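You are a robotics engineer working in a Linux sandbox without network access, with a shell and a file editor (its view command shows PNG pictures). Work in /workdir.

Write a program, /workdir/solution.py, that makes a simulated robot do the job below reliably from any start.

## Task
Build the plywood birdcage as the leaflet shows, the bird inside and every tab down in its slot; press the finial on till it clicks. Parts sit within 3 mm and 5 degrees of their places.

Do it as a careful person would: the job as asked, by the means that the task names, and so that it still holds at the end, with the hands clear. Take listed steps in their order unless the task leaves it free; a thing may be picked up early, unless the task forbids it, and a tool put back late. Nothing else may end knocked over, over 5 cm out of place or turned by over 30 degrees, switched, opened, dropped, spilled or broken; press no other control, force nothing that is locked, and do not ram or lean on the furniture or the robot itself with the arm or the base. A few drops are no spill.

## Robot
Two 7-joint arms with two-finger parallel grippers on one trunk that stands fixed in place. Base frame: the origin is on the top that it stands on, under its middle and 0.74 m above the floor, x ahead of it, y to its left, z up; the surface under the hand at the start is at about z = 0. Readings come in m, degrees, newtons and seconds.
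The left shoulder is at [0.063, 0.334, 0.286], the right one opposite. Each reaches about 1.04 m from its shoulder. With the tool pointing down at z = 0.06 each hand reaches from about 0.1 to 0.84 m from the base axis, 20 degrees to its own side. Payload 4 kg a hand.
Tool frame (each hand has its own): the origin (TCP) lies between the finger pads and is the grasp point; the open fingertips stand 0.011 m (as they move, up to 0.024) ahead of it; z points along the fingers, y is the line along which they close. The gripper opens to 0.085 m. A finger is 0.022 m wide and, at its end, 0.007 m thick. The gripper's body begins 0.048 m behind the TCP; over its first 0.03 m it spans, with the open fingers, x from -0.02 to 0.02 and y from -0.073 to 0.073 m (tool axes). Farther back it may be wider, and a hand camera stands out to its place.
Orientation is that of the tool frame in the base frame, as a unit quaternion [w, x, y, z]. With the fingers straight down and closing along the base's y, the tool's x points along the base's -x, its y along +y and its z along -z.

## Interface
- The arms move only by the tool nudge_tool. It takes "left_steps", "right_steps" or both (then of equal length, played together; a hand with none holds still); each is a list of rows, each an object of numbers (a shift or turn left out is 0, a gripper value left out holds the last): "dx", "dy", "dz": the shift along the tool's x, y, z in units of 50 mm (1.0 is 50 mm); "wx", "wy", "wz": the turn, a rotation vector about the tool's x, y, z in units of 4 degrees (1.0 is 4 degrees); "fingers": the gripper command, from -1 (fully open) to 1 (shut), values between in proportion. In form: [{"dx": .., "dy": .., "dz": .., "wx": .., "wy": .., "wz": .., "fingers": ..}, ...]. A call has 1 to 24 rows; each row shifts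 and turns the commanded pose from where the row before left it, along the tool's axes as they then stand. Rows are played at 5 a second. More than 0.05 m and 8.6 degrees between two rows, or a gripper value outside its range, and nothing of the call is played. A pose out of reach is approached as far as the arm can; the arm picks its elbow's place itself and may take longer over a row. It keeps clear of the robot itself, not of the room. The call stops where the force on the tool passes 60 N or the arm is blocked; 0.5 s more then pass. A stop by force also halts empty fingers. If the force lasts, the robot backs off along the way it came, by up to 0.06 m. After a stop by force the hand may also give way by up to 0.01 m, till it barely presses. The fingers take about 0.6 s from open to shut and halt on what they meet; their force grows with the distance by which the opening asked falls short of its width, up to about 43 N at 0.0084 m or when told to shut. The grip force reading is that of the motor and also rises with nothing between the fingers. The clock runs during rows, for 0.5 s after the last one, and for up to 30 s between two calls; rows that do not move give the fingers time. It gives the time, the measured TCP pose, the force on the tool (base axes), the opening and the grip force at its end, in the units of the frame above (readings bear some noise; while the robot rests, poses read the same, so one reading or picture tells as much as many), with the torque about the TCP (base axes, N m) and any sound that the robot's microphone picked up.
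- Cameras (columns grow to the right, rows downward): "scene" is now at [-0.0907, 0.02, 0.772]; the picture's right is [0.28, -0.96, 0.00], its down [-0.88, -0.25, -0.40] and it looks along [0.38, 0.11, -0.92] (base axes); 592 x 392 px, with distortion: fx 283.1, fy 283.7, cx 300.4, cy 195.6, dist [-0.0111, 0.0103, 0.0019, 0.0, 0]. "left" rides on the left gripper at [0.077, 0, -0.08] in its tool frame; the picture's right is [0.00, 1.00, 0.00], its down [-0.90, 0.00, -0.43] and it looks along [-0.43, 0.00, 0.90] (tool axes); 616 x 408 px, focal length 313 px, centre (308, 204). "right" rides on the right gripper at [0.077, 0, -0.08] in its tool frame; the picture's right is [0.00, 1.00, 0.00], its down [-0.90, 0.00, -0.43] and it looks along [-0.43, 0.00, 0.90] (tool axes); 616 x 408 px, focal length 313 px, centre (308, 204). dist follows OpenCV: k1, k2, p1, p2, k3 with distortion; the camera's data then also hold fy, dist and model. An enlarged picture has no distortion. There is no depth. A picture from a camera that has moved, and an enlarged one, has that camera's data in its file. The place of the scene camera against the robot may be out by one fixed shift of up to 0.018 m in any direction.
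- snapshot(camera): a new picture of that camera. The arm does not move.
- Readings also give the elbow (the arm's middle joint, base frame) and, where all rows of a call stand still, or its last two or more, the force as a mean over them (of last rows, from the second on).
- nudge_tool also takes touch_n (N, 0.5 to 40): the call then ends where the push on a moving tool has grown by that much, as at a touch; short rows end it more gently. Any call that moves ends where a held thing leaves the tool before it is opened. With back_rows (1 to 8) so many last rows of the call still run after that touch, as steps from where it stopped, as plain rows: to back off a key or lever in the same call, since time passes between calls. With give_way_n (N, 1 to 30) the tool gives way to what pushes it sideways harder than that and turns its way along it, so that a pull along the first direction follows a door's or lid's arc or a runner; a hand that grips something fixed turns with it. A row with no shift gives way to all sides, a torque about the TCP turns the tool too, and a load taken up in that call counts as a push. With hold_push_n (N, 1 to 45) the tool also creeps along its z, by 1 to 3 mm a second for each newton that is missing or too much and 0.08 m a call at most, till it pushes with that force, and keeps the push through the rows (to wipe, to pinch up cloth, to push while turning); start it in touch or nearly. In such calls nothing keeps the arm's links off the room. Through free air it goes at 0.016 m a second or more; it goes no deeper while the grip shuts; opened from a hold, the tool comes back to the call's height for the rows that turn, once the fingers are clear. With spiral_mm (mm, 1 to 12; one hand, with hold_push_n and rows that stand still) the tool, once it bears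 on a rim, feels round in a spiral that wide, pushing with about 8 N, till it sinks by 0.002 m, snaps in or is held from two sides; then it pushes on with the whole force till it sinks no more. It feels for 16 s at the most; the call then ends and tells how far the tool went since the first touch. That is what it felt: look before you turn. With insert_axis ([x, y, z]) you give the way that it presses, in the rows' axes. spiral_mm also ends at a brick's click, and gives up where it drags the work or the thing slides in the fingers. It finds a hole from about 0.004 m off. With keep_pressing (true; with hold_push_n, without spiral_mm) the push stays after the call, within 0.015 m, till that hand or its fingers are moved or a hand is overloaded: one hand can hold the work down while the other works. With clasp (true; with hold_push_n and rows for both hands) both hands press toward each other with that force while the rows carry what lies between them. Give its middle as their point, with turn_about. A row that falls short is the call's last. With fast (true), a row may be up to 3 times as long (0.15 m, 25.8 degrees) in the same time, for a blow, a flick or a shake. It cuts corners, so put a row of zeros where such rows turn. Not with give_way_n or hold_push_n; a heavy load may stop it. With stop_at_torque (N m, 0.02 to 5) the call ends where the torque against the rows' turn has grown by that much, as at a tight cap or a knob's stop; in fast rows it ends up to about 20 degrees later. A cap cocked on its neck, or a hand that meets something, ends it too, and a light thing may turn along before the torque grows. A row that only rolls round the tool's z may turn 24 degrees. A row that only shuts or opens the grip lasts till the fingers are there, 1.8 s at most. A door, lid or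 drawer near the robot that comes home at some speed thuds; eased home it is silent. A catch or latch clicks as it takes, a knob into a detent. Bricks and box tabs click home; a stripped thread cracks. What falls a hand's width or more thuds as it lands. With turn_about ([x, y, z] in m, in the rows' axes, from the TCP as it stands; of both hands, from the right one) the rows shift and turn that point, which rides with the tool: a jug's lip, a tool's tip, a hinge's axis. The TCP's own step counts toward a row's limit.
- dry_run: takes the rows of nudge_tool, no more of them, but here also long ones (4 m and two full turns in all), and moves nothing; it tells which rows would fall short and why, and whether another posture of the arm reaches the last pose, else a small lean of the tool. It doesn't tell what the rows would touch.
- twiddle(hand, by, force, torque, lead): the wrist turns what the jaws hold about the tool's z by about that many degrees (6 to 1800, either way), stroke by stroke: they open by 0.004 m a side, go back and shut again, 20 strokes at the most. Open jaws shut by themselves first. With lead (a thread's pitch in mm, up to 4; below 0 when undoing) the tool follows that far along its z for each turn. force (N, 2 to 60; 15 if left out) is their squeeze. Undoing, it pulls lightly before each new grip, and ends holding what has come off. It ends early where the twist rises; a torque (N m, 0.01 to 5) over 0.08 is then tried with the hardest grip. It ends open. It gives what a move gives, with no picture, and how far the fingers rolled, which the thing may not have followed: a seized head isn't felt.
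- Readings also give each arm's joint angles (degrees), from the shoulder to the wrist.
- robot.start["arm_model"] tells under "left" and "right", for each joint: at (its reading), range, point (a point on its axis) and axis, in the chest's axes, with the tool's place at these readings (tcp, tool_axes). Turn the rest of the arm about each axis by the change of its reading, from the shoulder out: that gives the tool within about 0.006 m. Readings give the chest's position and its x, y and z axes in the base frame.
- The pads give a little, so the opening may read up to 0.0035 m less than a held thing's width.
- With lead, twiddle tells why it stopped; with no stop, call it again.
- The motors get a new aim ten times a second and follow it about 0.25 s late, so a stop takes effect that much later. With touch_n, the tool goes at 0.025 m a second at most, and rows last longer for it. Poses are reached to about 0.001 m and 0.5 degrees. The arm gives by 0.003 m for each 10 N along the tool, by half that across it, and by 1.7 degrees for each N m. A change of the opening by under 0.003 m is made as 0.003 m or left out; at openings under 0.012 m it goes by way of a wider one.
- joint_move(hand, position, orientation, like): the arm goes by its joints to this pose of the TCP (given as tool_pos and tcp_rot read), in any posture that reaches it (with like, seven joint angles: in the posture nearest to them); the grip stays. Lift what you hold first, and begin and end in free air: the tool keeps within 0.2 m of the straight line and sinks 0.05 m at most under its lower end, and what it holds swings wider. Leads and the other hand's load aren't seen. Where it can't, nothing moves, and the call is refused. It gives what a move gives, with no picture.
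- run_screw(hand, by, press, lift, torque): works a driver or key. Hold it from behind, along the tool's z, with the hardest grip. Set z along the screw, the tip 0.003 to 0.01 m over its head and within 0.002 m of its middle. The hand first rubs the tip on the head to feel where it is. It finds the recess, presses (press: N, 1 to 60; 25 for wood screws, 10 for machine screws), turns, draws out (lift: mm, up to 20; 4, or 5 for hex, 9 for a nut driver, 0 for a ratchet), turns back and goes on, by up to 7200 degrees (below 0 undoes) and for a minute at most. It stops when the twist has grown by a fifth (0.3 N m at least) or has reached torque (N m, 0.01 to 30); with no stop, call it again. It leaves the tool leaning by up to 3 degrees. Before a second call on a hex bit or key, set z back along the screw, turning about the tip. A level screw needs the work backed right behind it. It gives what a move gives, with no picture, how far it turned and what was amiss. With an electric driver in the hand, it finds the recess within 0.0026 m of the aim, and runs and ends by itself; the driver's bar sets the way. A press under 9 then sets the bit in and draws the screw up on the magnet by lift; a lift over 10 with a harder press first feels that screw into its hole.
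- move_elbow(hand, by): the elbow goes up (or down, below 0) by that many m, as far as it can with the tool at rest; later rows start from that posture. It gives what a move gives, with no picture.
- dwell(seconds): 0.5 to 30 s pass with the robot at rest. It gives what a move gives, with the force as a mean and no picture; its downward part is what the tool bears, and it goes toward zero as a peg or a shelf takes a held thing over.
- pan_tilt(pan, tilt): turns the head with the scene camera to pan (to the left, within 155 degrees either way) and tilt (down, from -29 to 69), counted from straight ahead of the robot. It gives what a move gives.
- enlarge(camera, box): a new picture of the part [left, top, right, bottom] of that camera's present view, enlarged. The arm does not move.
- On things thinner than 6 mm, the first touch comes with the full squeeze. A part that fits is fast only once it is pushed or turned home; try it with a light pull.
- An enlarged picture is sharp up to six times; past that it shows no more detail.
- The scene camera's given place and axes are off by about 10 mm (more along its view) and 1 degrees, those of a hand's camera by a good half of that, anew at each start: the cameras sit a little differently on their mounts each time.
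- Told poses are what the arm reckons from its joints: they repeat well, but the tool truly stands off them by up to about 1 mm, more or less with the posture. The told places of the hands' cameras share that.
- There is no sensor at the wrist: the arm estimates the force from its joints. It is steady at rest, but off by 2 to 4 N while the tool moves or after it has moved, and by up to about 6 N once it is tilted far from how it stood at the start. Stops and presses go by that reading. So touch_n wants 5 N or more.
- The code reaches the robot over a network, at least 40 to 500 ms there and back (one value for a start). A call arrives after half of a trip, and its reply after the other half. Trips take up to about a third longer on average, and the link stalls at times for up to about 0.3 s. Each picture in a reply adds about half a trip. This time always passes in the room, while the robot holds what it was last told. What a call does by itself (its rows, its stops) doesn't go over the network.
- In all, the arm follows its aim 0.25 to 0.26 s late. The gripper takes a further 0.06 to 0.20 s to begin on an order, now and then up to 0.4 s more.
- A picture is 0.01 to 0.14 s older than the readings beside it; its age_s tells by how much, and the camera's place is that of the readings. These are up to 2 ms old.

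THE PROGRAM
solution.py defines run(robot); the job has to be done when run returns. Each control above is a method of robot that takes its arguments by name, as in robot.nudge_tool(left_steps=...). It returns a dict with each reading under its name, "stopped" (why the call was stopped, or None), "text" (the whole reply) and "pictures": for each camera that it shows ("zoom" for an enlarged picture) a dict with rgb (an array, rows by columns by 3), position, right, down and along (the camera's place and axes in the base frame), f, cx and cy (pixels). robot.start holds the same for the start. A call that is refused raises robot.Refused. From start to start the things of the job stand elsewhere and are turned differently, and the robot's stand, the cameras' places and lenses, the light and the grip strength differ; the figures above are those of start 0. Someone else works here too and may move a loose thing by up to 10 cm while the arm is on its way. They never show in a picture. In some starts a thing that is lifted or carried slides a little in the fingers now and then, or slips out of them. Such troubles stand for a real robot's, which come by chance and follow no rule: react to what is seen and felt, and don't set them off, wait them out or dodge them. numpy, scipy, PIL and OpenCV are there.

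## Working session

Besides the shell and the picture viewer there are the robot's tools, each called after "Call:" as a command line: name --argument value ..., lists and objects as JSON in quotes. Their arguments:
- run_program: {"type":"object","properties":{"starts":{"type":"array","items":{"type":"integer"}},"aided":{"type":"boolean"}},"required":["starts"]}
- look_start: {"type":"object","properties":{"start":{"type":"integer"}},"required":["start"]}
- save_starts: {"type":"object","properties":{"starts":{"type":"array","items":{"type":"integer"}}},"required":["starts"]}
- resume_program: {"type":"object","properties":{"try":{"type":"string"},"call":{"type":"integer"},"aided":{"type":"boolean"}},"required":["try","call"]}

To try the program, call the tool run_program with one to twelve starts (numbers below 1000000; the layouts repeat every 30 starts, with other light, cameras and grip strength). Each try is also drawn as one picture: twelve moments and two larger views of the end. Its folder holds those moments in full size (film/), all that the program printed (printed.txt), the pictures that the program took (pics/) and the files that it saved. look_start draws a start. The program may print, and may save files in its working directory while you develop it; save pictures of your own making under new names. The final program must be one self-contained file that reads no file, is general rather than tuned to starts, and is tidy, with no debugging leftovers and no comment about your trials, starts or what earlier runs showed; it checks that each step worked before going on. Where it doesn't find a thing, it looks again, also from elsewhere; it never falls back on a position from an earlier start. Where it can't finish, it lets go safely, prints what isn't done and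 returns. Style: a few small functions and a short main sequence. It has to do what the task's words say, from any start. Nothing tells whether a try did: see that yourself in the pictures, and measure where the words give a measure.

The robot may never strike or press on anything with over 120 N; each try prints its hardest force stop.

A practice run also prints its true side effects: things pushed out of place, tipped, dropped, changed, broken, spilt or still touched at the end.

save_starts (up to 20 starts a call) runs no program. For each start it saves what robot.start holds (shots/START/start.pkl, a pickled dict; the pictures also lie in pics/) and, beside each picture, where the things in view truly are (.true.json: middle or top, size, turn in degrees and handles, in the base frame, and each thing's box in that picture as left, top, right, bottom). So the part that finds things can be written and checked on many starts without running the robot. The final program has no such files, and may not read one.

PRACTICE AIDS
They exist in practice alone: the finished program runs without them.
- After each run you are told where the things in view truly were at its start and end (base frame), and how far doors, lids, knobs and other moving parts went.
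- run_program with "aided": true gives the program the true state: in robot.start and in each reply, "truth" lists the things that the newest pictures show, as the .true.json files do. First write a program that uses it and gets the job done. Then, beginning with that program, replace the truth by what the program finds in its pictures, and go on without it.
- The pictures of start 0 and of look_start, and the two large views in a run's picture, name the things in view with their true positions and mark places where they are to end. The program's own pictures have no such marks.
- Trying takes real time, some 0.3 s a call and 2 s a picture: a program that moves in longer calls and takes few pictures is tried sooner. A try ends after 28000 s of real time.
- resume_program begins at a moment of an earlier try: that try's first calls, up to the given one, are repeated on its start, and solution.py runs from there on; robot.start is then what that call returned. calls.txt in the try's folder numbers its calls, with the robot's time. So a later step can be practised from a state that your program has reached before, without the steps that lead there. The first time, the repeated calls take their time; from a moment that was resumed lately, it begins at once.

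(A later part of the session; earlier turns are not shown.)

```bash
cd /workdir; f() { awk -v a=$2 '$1>=a' runs/048_start$1/log.txt | grep -vE "^ *[0-9]+ +[0-9]+ +(scan|fit |settle|SAVED|carry|grasp|measure_|best (board|stand|plinth))" | sed -e 's/  */ /g; s/\([[ ]\)-\?0\.00\b/\10/g' | cut -c1-170; }; f 15 400 | grep -vE "insert|pick" | head -50; echo; sed -n '/DRILL/,$p' runs/048_start29/log.txt | grep -vE "^ *[0-9]+ +[0-9]+ +(scan|settle|SAVED|best (board|stand))" | sed -e 's/  */ /g; s/\([[ ]\)-\?0\.00\b/\10/g' | cut -c1-170 | grep -vE "fit " | head -90
```

```text
403 1006 repairs side
408 1020 sits_right FalseTRUE bird-est [2.08 -1.04 -3.08] yaw -137.0 tilt 6 calls 2
408 1020 = ['side', 'side', 'door', 'bird', 'door', 'side'] calls 5
411 1030 plan job side right k2 seat [347.32 257.08 18.45 0 0 -77.64] on stand calls 0
418 1051 best side [0.20] moved 0.0 [459.01 80.00 18.86 0.04 -0.05 -44.43]
418 1051 best side [0.21 0.20 0.19 0.16] moved 0.0 [459.01 80.00 18.86 0.04 -0.05 -44.43]
418 1051 TROUBLE the side is not in its place
418 1051 regroup
424 1067 search side
425 1067 changes [] TRUE side-est [3.03 -10.01 -18.86] yaw -48.0 tilt 43
426 1067 changes [[0.45, 0.05], [0.27, 0.24], [0.4, 0.04], [0.5, 0.06], [0.42, 0.09], [0.23, 0.21]] TRUE side-est [3.03 -10.01 -18.86] yaw -48.0 tilt 43
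429 1078 best side [0.76 0.76 0.76 0.76] moved 28.7 [486.00 87.40 12.61 -43.02 3.79 131.81]
432 1093 best side [0.71 0.71 0.71 0.70] moved 0.9 [485.56 88.13 12.24 -43.26 3.57 131.68]
432 1093 plan job NONE calls 0
432 1093 plan raise NONE calls 0
432 1093 plan lay0 side left k23 seat [173.63 91.00 2.00 -90.00 0 -120.00] on None calls 0
437 1120 best side [0.76] moved 1.0 [484.80 87.92 11.68 -43.17 3.82 131.89]
443 1130 = gap 0.078 inhand [3.22 0 -5.60 0 -0.05 0] J [7, 53, -14, 79, -16, 62, 132] TRUE side-est [0.01 -0.46 -0.05] yaw -48.0 tilt 43 calls 4
443 1130 set_down side side
450 1155 let_go TRUE side-est [0 0 0] yaw 61.0 tilt 90 calls 2
450 1155 search side
454 1167 changes [[0.21, 0.07], [0.16, 0.07], [0.24, 0.03], [0.19, 0.12], [0.19, 0.02], [0.26, 0.08]] TRUE side-est [0 0 0] yaw 61.0 tilt 90
455 1167 changes [[0.21, 0.07], [0.26, 0.23], [0.16, 0.07], [0.29, 0.27], [0.22, 0.2], [0.31, 0.22]] TRUE side-est [0 0 0] yaw 61.0 tilt 90
457 1174 best side [0.98 0.98 0.97 0.97] moved 12.6 [173.64 90.24 2.37 -89.74 -0.22 -119.45]
459 1188 best side [0.99 0.99 0.99 0.99] moved 0.5 [173.77 90.60 2.74 -89.97 -0.42 -119.36]
459 1188 plan job NONE calls 0
459 1188 plan raise side right k2 seat [347.32 257.08 18.45 0 0 -77.64] on stand calls 0
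467 1223 best side [0.94] moved 1.1 [172.89 91.10 2.43 -89.92 0.03 -119.47]
473 1233 = gap 0.078 inhand [1.16 0 0.12 0 -0.01 0] J [23, 54, -21, 104, -34, 49, 140] TRUE side-est [0.18 0.13 0.15] yaw 60.0 tilt 90 calls 5
480 1253 lower 7 [0.47 -0.42 0.79 -0.11 -0.05 -0.29] [-0.2, -0.3, 2.8] TRUE side-est [1.18 -1.18 -0.25] yaw 102.0 tilt 0 calls 1
482 1255 let_go TRUE side-est [0.95 -1.68 0.54] yaw 102.0 tilt 0 calls 2
482 1255 repairs side
482 1255 = [] calls 0
487 1265 sits_right TrueTRUE side-est [-0.88 -0.97 -1.29] yaw 102.0 tilt 0 calls 2
492 1278 plan job side right k0 seat [230.65 231.49 19.20 0.04 0.02 -77.73] on stand calls 0
499 1298 best side [0.78] moved 0.3 [400.25 19.45 18.73 -0.01 -0.32 -44.17]
503 1306 = gap 0.0041 inhand [0.20 0 0.07 0 -0.09 0] J [34, 36, -19, 92, 14, 55, 78] TRUE side-est [0.52 -1.11 -0.43] yaw 136.0 tilt 0 calls 3
507 1320 lower 7 [6.81 -6.70 12.66 -0.20 -0.09 0.09] [-0.5, 1.2, -0.1] TRUE side-est [-0.04 -1.32 -0.43] yaw 102.0 tilt 0 calls 1
513 1328 lower 7 [0.18 0.21 1.42 0.26 0.02 -0.14] [0.9, 1.3, 0.5] TRUE side-est [0.35 -1.44 -1.58] yaw 102.0 tilt 0 calls 1
515 1331 let_go TRUE side-est [0.40 -0.63 -0.16] yaw 102.0 tilt 0 calls 2
517 1332 sits_right TrueTRUE side-est [0.40 -1.10 -0.41] yaw 102.0 tilt 0 calls 2
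521 1343 plan job door right k1 seat [288.21 243.99 18.42 -0.01 -0.01 102.40] on stand calls 0
527 1360 best door [0.75] moved 0.2 [398.94 77.95 18.21 0.07 0.08 45.81]
531 1367 = gap 0.0041 inhand [-0.23 0 -0.11 0 0.02 0] J [37, 42, -23, 82, 17, 60, -18] TRUE door-est [0.63 -0.11 0.19] yaw 46.0 tilt 0 calls 3
536 1385 lower 7 [6.44 6.87 13.21 0.37 -0.02 0.17] [-0.2, 1.9, -0.1] TRUE door-est [-0.29 0.24 -0.31] yaw 102.0 tilt 0 calls 1
543 1393 lower 7 [0.15 -0.49 0.71 -0.12 0.18 0.02] [-0.4, 1.0, -0.5] TRUE door-est [-0.59 -0.22 -0.61] yaw 102.0 tilt 0 calls 1
545 1396 let_go TRUE door-est [-0.26 0.13 0.10] yaw 102.0 tilt 0 calls 2
547 1397 sits_right TrueTRUE door-est [-1.42 0.62 -1.31] yaw 102.0 tilt 0 calls 2
551 1405 sits_right FalseTRUE bird-est [0.25 -0.69 -2.10] yaw -143.0 tilt 0 calls 2
551 1405 plan job bird left k0 seat [428.80 47.91 17.13 0.01 0 -134.32] on plinth calls 0

308 691 DRILL DROP slotted arch [345.50 -27.10 208.67 0.21 0.13 -98.76]
308 691 TROUBLE drill
308 691 regroup
314 701 best plinth [0.70 0.70] moved 3.6 [330.96 13.73 -0.49 0.01 0 -102.05]
314 701 search slotted arch
315 701 changes [[0.4, -0.06], [0.41, -0.01], [0.45, -0.05], [0.37, -0.1], [0.43, -0.1], [0.36, -0.02]] TRUE slotted arch-est [2.58 -6.77 -120.22] yaw -95.0 tilt 6
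316 701 changes [[0.31, 0.02], [0.4, -0.06], [0.34, 0.06], [0.41, -0.01], [0.36, 0.01], [0.28, -0.02]] TRUE slotted arch-est [2.58 -6.77 -120.22] yaw -95.0 tilt 6
319 712 best slotted arch [0 0 0 0] moved 0.0 [400.09 -59.96 -6.45 0.21 0.13 -98.76]
322 722 best slotted arch [0 0 0 0] moved 0.0 [410.09 -9.96 -6.45 0.21 0.13 -98.76]
324 731 best slotted arch [0 0 0 0] moved 0.0 [450.09 -49.96 -6.45 0.21 0.13 -98.76]
326 742 best slotted arch [0.25 0.24 0.23 0.23] moved 0.0 [345.50 -27.20 208.77 0.21 0.13 -98.76]
331 764 best slotted arch [0 0 0 0] moved 0.0 [334.61 13.59 114.42 0.21 0.13 -98.76]
335 783 best slotted arch [0 0 0 0] moved 0.0 [400.19 -205.03 15.23 0.21 0.13 -98.76]
339 802 best slotted arch [0 0 0 0] moved 0.0 [310.09 20.04 -6.45 0.21 0.13 -98.76]
344 824 best slotted arch [0 0 0 0] moved 0.0 [400.09 -59.96 -6.45 0.21 0.13 -98.76]
345 824 best slotted arch [0.20 0.18 0.18 0.13] moved 0.0 [400.09 -59.96 -6.45 0.21 0.13 -98.76]
348 849 best slotted arch [0.24 0.22 0.22 0.21] moved 0.0 [410.09 -9.96 -6.45 0.21 0.13 -98.76]
350 872 best slotted arch [0 0 0 0] moved 0.0 [450.09 -49.96 -6.45 0.21 0.13 -98.76]
352 891 best slotted arch [0.82 0.51 0.39 0.37] moved 120.0 [348.86 -31.53 88.93 -2.33 -5.03 85.40]
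354 922 best slotted arch [0.64 0.64 0.63 0.63] moved 1.0 [349.09 -31.23 89.86 -2.30 -5.14 85.33]
354 922 plan job slotted arch right k0 seat [334.52 13.56 114.42 0.01 0.01 78.37] on roof frame calls 0
354 922 pick slotted arch
358 937 best slotted arch [0.90] moved 1.2 [349.58 -31.72 88.84 -2.58 -4.06 85.20]
360 939 grasp slotted arch
363 945 = gap 0.0042 inhand [-0.49 0 -0.66 0 -0.06 0] J [41, 23, -1, 105, -1, 47, -136] TRUE slotted arch-est [-0.26 -0.58 0.15] yaw -95.0 tilt 5 calls 3
363 945 insert slotted arch
364 948 carry at [335.00 12.80 259.40 -179.97 -0.32 -101.28] calls 1
365 948 best plinth [0.83 0.15] moved 34.4 [368.55 18.13 0.10 -0.03 0.04 -113.59]
366 951 carry at [368.90 17.40 259.80 179.65 0.09 -113.92] calls 1
368 958 lower 7 [0.31 7.99 5.26 -0.13 0.04 0.08] [0.4, -1.6, -0.4] TRUE slotted arch-est [-0.34 -0.53 0.19] yaw -113.0 tilt 0 calls 1
370 959 best plinth [0.80] moved 0.4 [368.51 18.04 0.50 0 0 -113.72]
370 959 measure_plate inhand [-0.49 -0.39 -0.90 -0.03 -0.06 0.11] J [50, 28, 3, 94, -2, 58, -160] TRUE slotted arch-est [-0.88 -0.38 -0.85] yaw -113.0 tilt 0 {'afresh': F
375 965 lower 7 [1.07 0.23 -0.51 -0.04 -0.16 0.10] [0.4, -2.4, 1.5] TRUE slotted arch-est [-0.70 -0.06 -0.45] yaw -113.0 tilt 0 calls 1
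377 968 let_go TRUE slotted arch-est [-0.52 0.96 -0.95] yaw -113.0 tilt 0 calls 2
377 968 repairs slotted arch
377 968 = [] calls 0
379 969 best plinth [0.73] moved 1.2 [367.94 19.00 0.99 -0.02 0.01 -113.62]
379 969 sits_right TrueTRUE slotted arch-est [0.02 0.03 -1.44] yaw -113.0 tilt 0 calls 2
383 979 plan job spiked arch right k0 seat [367.97 18.97 114.99 0.01 0.02 -23.62] on roof frame calls 0
383 979 pick spiked arch
389 990 best spiked arch [0.87] moved 0.1 [459.46 -199.60 14.74 -0.06 -0.01 -85.52]
390 992 grasp spiked arch
393 997 = gap 0.0042 inhand [0 0 0.36 0 0.23 0] J [-5, 36, -30, 109, 26, 43, 55] TRUE spiked arch-est [-0.10 -0.07 -0.96] yaw -85.0 tilt 0 calls 3
393 997 insert spiked arch
395 1004 carry at [385.20 11.90 259.50 -179.91 0.14 156.23] calls 2
396 1004 best plinth [0.88 0.88] moved 0.6 [367.85 18.43 0.10 0.01 0 -113.55]
398 1014 lower 7 [-0.40 42.04 6.26 -0.20 0.08 0.12] [-0.8, -0.3, 1.0] TRUE spiked arch-est [0.67 -0.20 -1.36] yaw -23.0 tilt 0 calls 1
400 1016 best plinth [0.89] moved 0.3 [367.94 18.67 0.31 0 0 -113.63]
400 1016 measure_plate inhand [0 -0.38 1.13 -0.09 0.23 0.01] J [31, 30, -24, 91, 14, 61, 98] TRUE spiked arch-est [0.44 0.50 0.02] yaw -23.0 tilt 0 {'afresh': False} call
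414 1030 lower 7 [0.01 0.21 -0.43 0.14 0.01 -0.27] [-1.9, -2.2, 0.3] TRUE spiked arch-est [0.99 0.20 0.12] yaw -24.0 tilt 0 calls 1
416 1032 let_go TRUE spiked arch-est [1.06 0.33 -0.31] yaw -24.0 tilt 0 calls 2
418 1034 best plinth [0.87] moved 0.6 [368.22 18.64 0.85 0 0 -113.81]
418 1034 sits_right TrueTRUE spiked arch-est [0.78 0.36 -0.85] yaw -24.0 tilt 0 calls 2
422 1046 search_finial finial
425 1052 best finial [0.86 0.80 0.65 0.64] moved 0.1 [409.55 -90.11 -0.01 0 0.15 -4.03]
425 1052 plan job NONE calls 0
425 1052 plan raise NONE calls 0
425 1052 plan lay0 NONE calls 0
425 1052 plan lay1 NONE calls 0
425 1052 plan lay2 NONE calls 0
425 1052 plan job NONE calls 0
425 1052 plan raise NONE calls 0
425 1052 plan lay0 NONE calls 0
425 1052 plan lay1 NONE calls 0
425 1052 plan lay2 NONE calls 0
425 1052 regroup
430 1070 best plinth [0.69 0.69] moved 4.2 [364.10 18.70 -0.48 0.01 0.01 -114.04]
430 1070 search_finial finial
433 1081 best finial [0.85 0.80 0.64 0.63] moved 0.2 [409.40 -90.28 -0.01 0.03 0.19 11.84]
433 1081 plan job NONE calls 0
433 1081 plan raise NONE calls 0
433 1081 plan lay0 NONE calls 0
433 1081 plan lay1 NONE calls 0
433 1081 plan lay2 NONE calls 0
433 1081 plan job NONE calls 0
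433 1081 plan raise NONE calls 0
433 1081 plan lay0 NONE calls 0
433 1081 plan lay1 NONE calls 0
433 1081 plan lay2 NONE calls 0
433 1081 regroup
437 1098 best plinth [0.69 0.69] moved 4.1 [364.11 18.67 -0.49 0.02 0.01 -114.07]
437 1098 search_finial finial
439 1108 best finial [0.86 0.80 0.64 0.64] moved 0.7 [410.10 -90.32 -0.01 -0.02 0.21 -3.59]
439 1108 plan job NONE calls 0
439 1108 plan raise NONE calls 0
439 1108 plan lay0 NONE calls 0
439 1108 plan lay1 NONE calls 0
439 1108 plan lay2 NONE calls 0
439 1108 plan job NONE calls 0
439 1108 plan raise NONE calls 0
```

View /workdir/runs/048_start29/film.png

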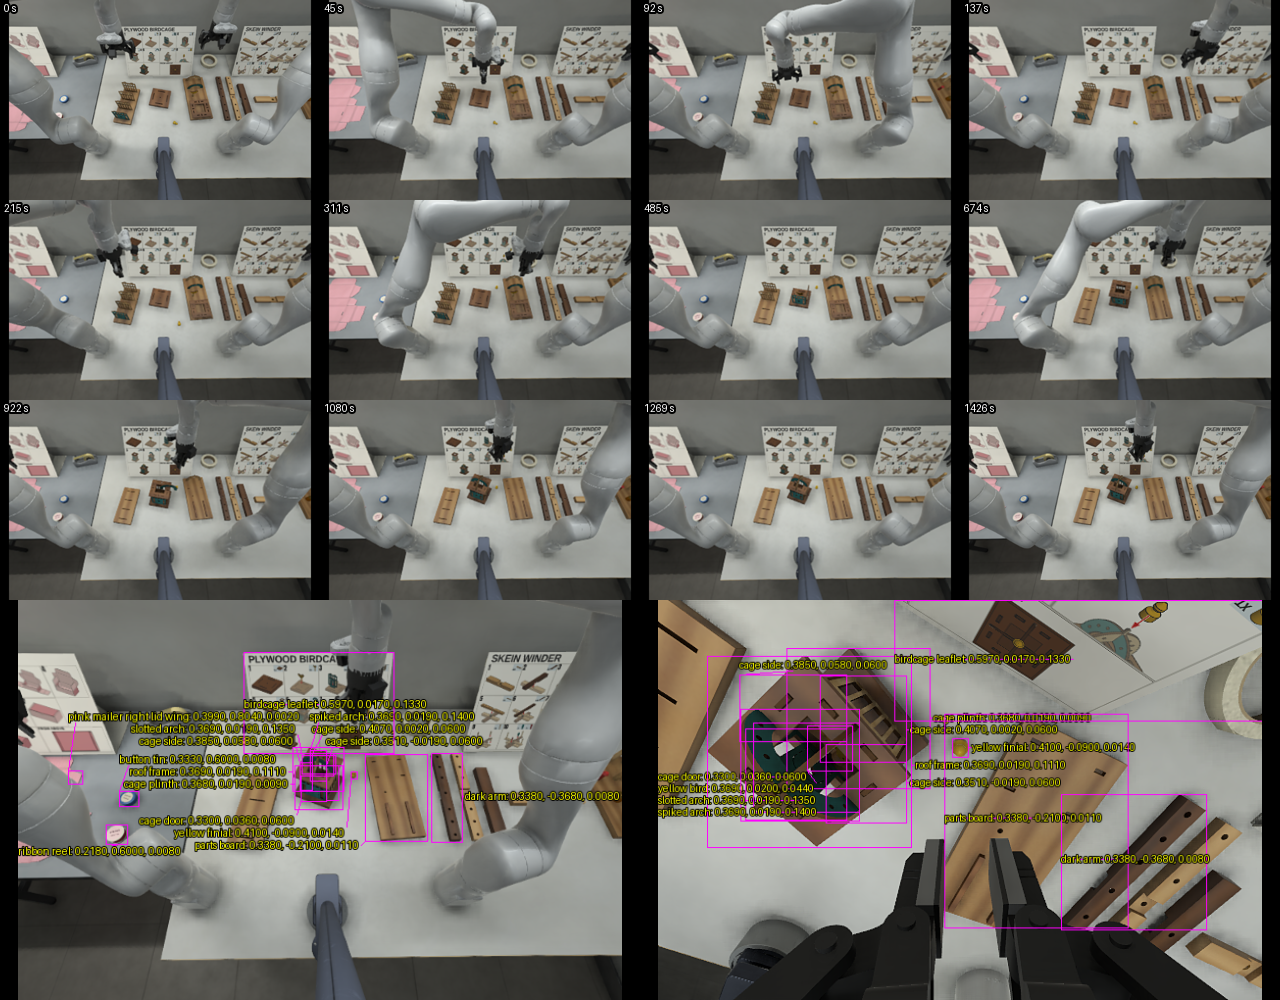

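```bash
cd /workdir; cat dev/ovm.py | head -20; grep -E "^(174|175|176|177|217|218) " runs/048_start12/trace.txt | cut -c1-220; awk '$1>=174 && $1<=176' runs/048_start12/log.txt | cut -c1-200; sed -n '/DRILL/,$p' runs/048_start23/log.txt | grep -E "plan|TROUBLE|DRILL|search|best (door|roof|spiked)|= gap|stopped" | sed -e 's/  */ /g' | cut -c1-170 | grep -v NONE | head -70; python3 - <<'E'
import cv2,numpy as np
L=[cv2.imread(p) for p in ('/workdir/runs/048_start21/raw159.png','/workdir/runs/048_start21/raw179.png','/workdir/runs/048_start12/ov174.jpg','/workdir/runs/048_start12/raw140.png')]
L=[cv2.resize(i,(616,408)) for i in L]
cv2.imwrite('/tmp/m.png',np.vstack([np.hstack(L[:2]),np.hstack(L[2:])]))
E
```

```text
import sys,cv2,glob
exec(open('/workdir/dev/fall.py').read().split('\n',1)[1])
import numpy as np
R=sys.argv[1]; ims=[]
for n in sys.argv[2:]:
    im=cv2.imread(f'/workdir/runs/{R}/ov{int(n):03d}.jpg')
    if im is None: print('no',n); continue
    cv2.putText(im,n,(8,25),0,.8,(255,0,0),2); ims.append(im)
grid(ims,3 if len(ims)>4 else 2,0.85 if len(ims)>4 else 1,'/tmp/m.png')
175 741.2 nudge l 1 [260.90 113.40 52.20 -135.60 -62.84 11.90] [80, 66, -5, 98, 38, 86, -154] elb [0.1319, -0.049, 0.4541] F [-1.3, -1.1, -2.8] gap 0.0373 
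176 744.0 nudge l 6 [277.70 141.00 42.30 -136.04 -62.37 12.35] [78, 67, -4, 102, 40, 81, -155] elb [0.1439, -0.047, 0.453] F [-2.4, -0.4, -1.6] gap 0.0373 stopped in row 6 (left hand): the force on the tool changed 
177 745.2 nudge l 1 [278.40 140.90 42.50 -135.62 -62.48 11.92] [78, 67, -4, 102, 40, 81, -155] elb [0.1439, -0.047, 0.453] F [-0.6, 0.5, 0.7] gap 0.0373 
217 1089.5 nudge l 1 [261.50 112.30 52.40 -134.43 -62.75 10.99] [80, 67, -6, 97, 38, 87, -154] elb [0.1351, -0.0489, 0.4519] F [-1.2, -0.3, -1.9] gap 0.0373 
218 1092.1 nudge l 6 [276.50 138.60 42.30 -136.41 -62.59 12.78] [78, 67, -4, 102, 40, 82, -156] elb [0.145, -0.0471, 0.4519] F [-0.8, -1.5, -0.5] gap 0.0373 stopped in row 6 (left hand): the force on the tool changed 
174   739    best bird [0.67] moved 4.5 [326.51 141.63 6.63 -3.78 -71.44 -33.40]
174   739    fit  bird 0.60 [-0.05 0.79 0.18 -0.01 -0.01 0.04] -> [326.91 142.51 5.70 -0.12 -71.27 -36.87]
175   741    grasp bird
176   744      TROUBLE the fingers did not get down to the bird
176   744    TROUBLE the fingers did not get down to the bird
176   744  regroup
107 234 DRILL DROP door [184.35 185.14 175.27 2.13 -9.35 163.27]
107 234 TROUBLE drill
116 252 search door
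121 264 best door [0.00 0.00 0.00 0.00] moved 0.0 [73.01 210.45 -26.41 2.14 -9.36 163.40]
123 277 best door [0.00 0.00 0.00 0.00] moved 0.0 [23.01 220.45 -26.41 2.14 -9.36 163.40]
125 290 best door [0.00 0.00 0.00 0.00] moved 0.0 [123.01 220.45 -26.41 2.14 -9.36 163.40]
127 302 best door [0.00 0.00 0.00 0.00] moved 0.0 [184.44 185.41 174.97 2.14 -9.36 163.40]
129 313 best door [0.00 0.00 0.00 0.00] moved 0.0 [155.71 111.78 17.74 2.14 -9.36 163.40]
131 326 best door [0.00 0.00 0.00 0.00] moved 0.0 [244.00 303.76 19.34 2.14 -9.36 163.40]
133 339 best door [0.00 0.00 0.00 0.00] moved 0.0 [73.01 210.45 -26.41 2.14 -9.36 163.40]
135 350 best door [0.00 0.00 0.00 0.00] moved 0.0 [23.01 220.45 -26.41 2.14 -9.36 163.40]
137 362 best door [0.86 0.86 0.86 0.46] moved 75.1 [109.35 203.97 38.94 93.45 -89.86 -105.99]
139 394 best door [0.77 0.77 0.75 0.71] moved 1.2 [109.21 204.12 40.12 39.04 -89.92 -51.47]
139 394 plan topple door right k20 seat [370.00 68.00 31.16 -90.00 -50.00 0.00] on None calls 0
152 439 best door [0.97] moved 1.5 [109.78 204.52 41.48 -42.39 -89.79 29.99]
158 446 = gap 0.0039 inhand [-0.12 0.00 0.54 -0.00 0.23 0.00] J [47, 63, -16, 77, -42, 73, 135] TRUE door-est [1.38 -0.72 0.40] yaw 74.0 tilt 90 calls 3
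163 461 search door
170 478 best door [0.97 0.96 0.96 0.96] moved 12.5 [367.20 55.16 3.13 -90.45 1.02 -15.20]
173 496 best door [0.99 0.99 0.99 0.99] moved 0.5 [367.09 55.40 2.73 -89.93 0.12 -15.27]
173 496 plan raise door left k30 seat [162.71 111.32 17.15 -0.01 0.01 106.19] on plinth calls 0
180 519 best door [0.92] moved 0.6 [367.24 55.99 2.64 -90.10 -0.16 -15.31]
187 525 TROUBLE the fingers did not get down to the door
187 525 TROUBLE the fingers did not get down to the door
193 539 search door
198 550 best door [0.93 0.93 0.93 0.93] moved 15.6 [367.35 55.31 3.31 -90.23 1.15 -15.10]
200 564 best door [0.99 0.99 0.99 0.99] moved 0.9 [367.54 55.15 2.42 -89.91 0.00 -15.26]
200 564 plan raise door left k30 seat [162.71 111.32 17.15 -0.01 0.01 106.19] on plinth calls 0
205 587 best door [0.91] moved 0.7 [367.71 55.80 2.71 -90.31 -0.28 -15.16]
211 593 TROUBLE the fingers did not get down to the door
211 593 TROUBLE the fingers did not get down to the door
217 607 search door
222 617 best door [0.95 0.95 0.95 0.95] moved 15.0 [367.25 54.64 3.68 -90.49 1.04 -15.21]
224 633 best door [0.98 0.98 0.98 0.98] moved 1.0 [366.95 55.22 2.95 -89.95 0.10 -15.32]
224 633 plan lay0 door right k2 seat [406.37 89.00 2.00 -90.00 0.00 60.00] on None calls 0
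231 669 best door [0.98] moved 1.1 [366.87 56.13 2.31 -89.75 0.02 -15.35]
237 678 = gap 0.0781 inhand [1.09 0.00 -1.00 0.00 0.24 0.00] J [55, 50, 0, 80, 0, 50, -160] TRUE door-est [0.51 0.76 1.01] yaw 165.0 tilt 90 calls 5
242 688 search door
249 702 best door [0.96 0.96 0.96 0.95] moved 13.9 [405.30 88.01 1.19 -88.67 0.12 60.40]
251 716 best door [0.94 0.94 0.94 0.94] moved 1.2 [404.90 88.31 2.28 -89.74 -0.11 60.35]
251 716 plan raise door right k10 seat [191.33 163.37 17.15 -0.01 -0.01 16.19] on plinth calls 0
257 746 best door [0.97] moved 1.8 [405.21 89.91 3.03 -89.89 0.06 60.34]
263 755 = gap 0.0781 inhand [1.05 0.00 -1.02 0.00 0.16 0.00] J [75, 58, -4, 82, 51, 67, -139] TRUE door-est [-0.05 -0.88 -0.06] yaw -119.0 tilt 90 calls 5
281 796 plan job door right k3 seat [162.12 111.86 17.93 -0.08 0.01 106.20] on plinth calls 0
286 810 best door [0.95] moved 0.1 [191.57 163.55 18.23 0.09 0.03 16.25]
290 816 = gap 0.0039 inhand [0.04 0.00 -0.59 -0.00 -0.06 0.00] J [64, 42, -9, 79, -4, 66, -53] TRUE door-est [-0.47 -0.51 -0.03] yaw -164.0 tilt 0 calls 3
308 852 plan job side right k2 seat [214.42 82.36 17.83 0.01 -0.03 16.38] on plinth calls 0
319 879 = gap 0.0039 inhand [0.07 0.00 0.26 -0.00 -0.23 0.00] J [60, 50, -16, 64, 12, 56, 4] TRUE side-est [0.66 -1.61 -0.81] yaw -102.0 tilt 0 calls 3
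337 920 plan job side right k2 seat [190.62 162.73 18.23 0.03 -0.02 16.54] on plinth calls 0
348 944 = gap 0.0039 inhand [0.13 -0.00 0.37 0.00 -0.24 -0.00] J [52, 53, -22, 60, 16, 58, 7] TRUE side-est [0.42 -1.28 -0.73] yaw -102.0 tilt 0 calls 3
366 985 plan job side right k6 seat [243.14 134.27 18.47 -0.06 0.03 106.52] on plinth calls 0
377 1009 = gap 0.0039 inhand [-0.29 0.00 -0.54 -0.00 0.13 0.00] J [55, 51, 0, 62, -9, 52, 28] TRUE side-est [0.62 -0.58 -0.58] yaw -102.0 tilt 0 calls 3
398 1052 plan job roof frame left k1 seat [203.39 121.61 108.44 -0.01 0.05 -74.02] on plinth calls 0
405 1066 best roof frame [0.61] moved 0.6 [172.64 -110.71 22.65 -0.04 -0.22 -73.66]
409 1073 = gap 0.028 inhand [0.42 0.00 0.48 0.00 -0.17 0.00] J [60, 38, -16, 103, 15, 40, -10] TRUE roof frame-est [0.40 1.72 -1.13] yaw -74.0 tilt 0 calls 3
411 1076 DRILL DROP roof frame [158.43 -68.91 240.57 -0.07 -0.31 -73.74]
411 1076 TROUBLE drill
418 1091 search roof frame
423 1102 best roof frame [0.00 0.00 0.00 0.00] moved 0.0 [170.00 -40.02 12.00 -0.07 -0.31 -73.74]
425 1114 best roof frame [0.77 0.77 0.77 0.77] moved 27.8 [178.10 -94.49 22.79 0.33 -0.30 -73.54]
427 1130 best roof frame [0.77 0.77 0.76 0.76] moved 0.8 [177.42 -94.41 23.11 0.52 -1.12 -73.58]
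427 1130 plan job roof frame left k1 seat [203.39 121.61 108.44 -0.01 0.05 -74.02] on plinth calls 0
435 1159 best roof frame [0.74] moved 2.0 [176.59 -96.13 22.70 0.03 -0.17 -73.61]
440 1166 = gap 0.028 inhand [-0.08 -0.00 0.48 0.00 -0.31 0.00] J [64, 36, -8, 106, 8, 38, -3] TRUE roof frame-est [-0.24 0.79 -0.06] yaw -74.0 tilt 0 calls 3
463 1208 plan job slotted arch left k3 seat [202.70 120.73 114.08 0.06 0.03 -74.32] on roof frame calls 0
473 1228 = gap 0.0039 inhand [-0.69 0.00 -0.40 0.00 -0.22 0.00] J [52, 44, -14, 85, 13, 64, 4] TRUE slotted arch-est [0.39 0.83 -0.73] yaw -74.0 tilt 0 calls 3
490 1259 plan job spiked arch left k0 seat [203.73 121.04 114.71 -0.00 -0.03 15.42] on roof frame calls 0
496 1271 best spiked arch [0.89] moved 0.1 [369.95 -52.27 15.01 -0.18 -0.06 -73.75]
500 1278 = gap 0.0039 inhand [0.29 0.00 -0.53 0.00 0.01 -0.00] J [50, 40, -2, 91, 2, 49, -160] TRUE spiked arch-est [0.17 0.41 -1.72] yaw -73.0 tilt 0 calls 3
505 1295 DRILL DROP spiked arch [191.68 160.98 159.78 -0.21 0.16 15.29]
506 1296 TROUBLE drill
```

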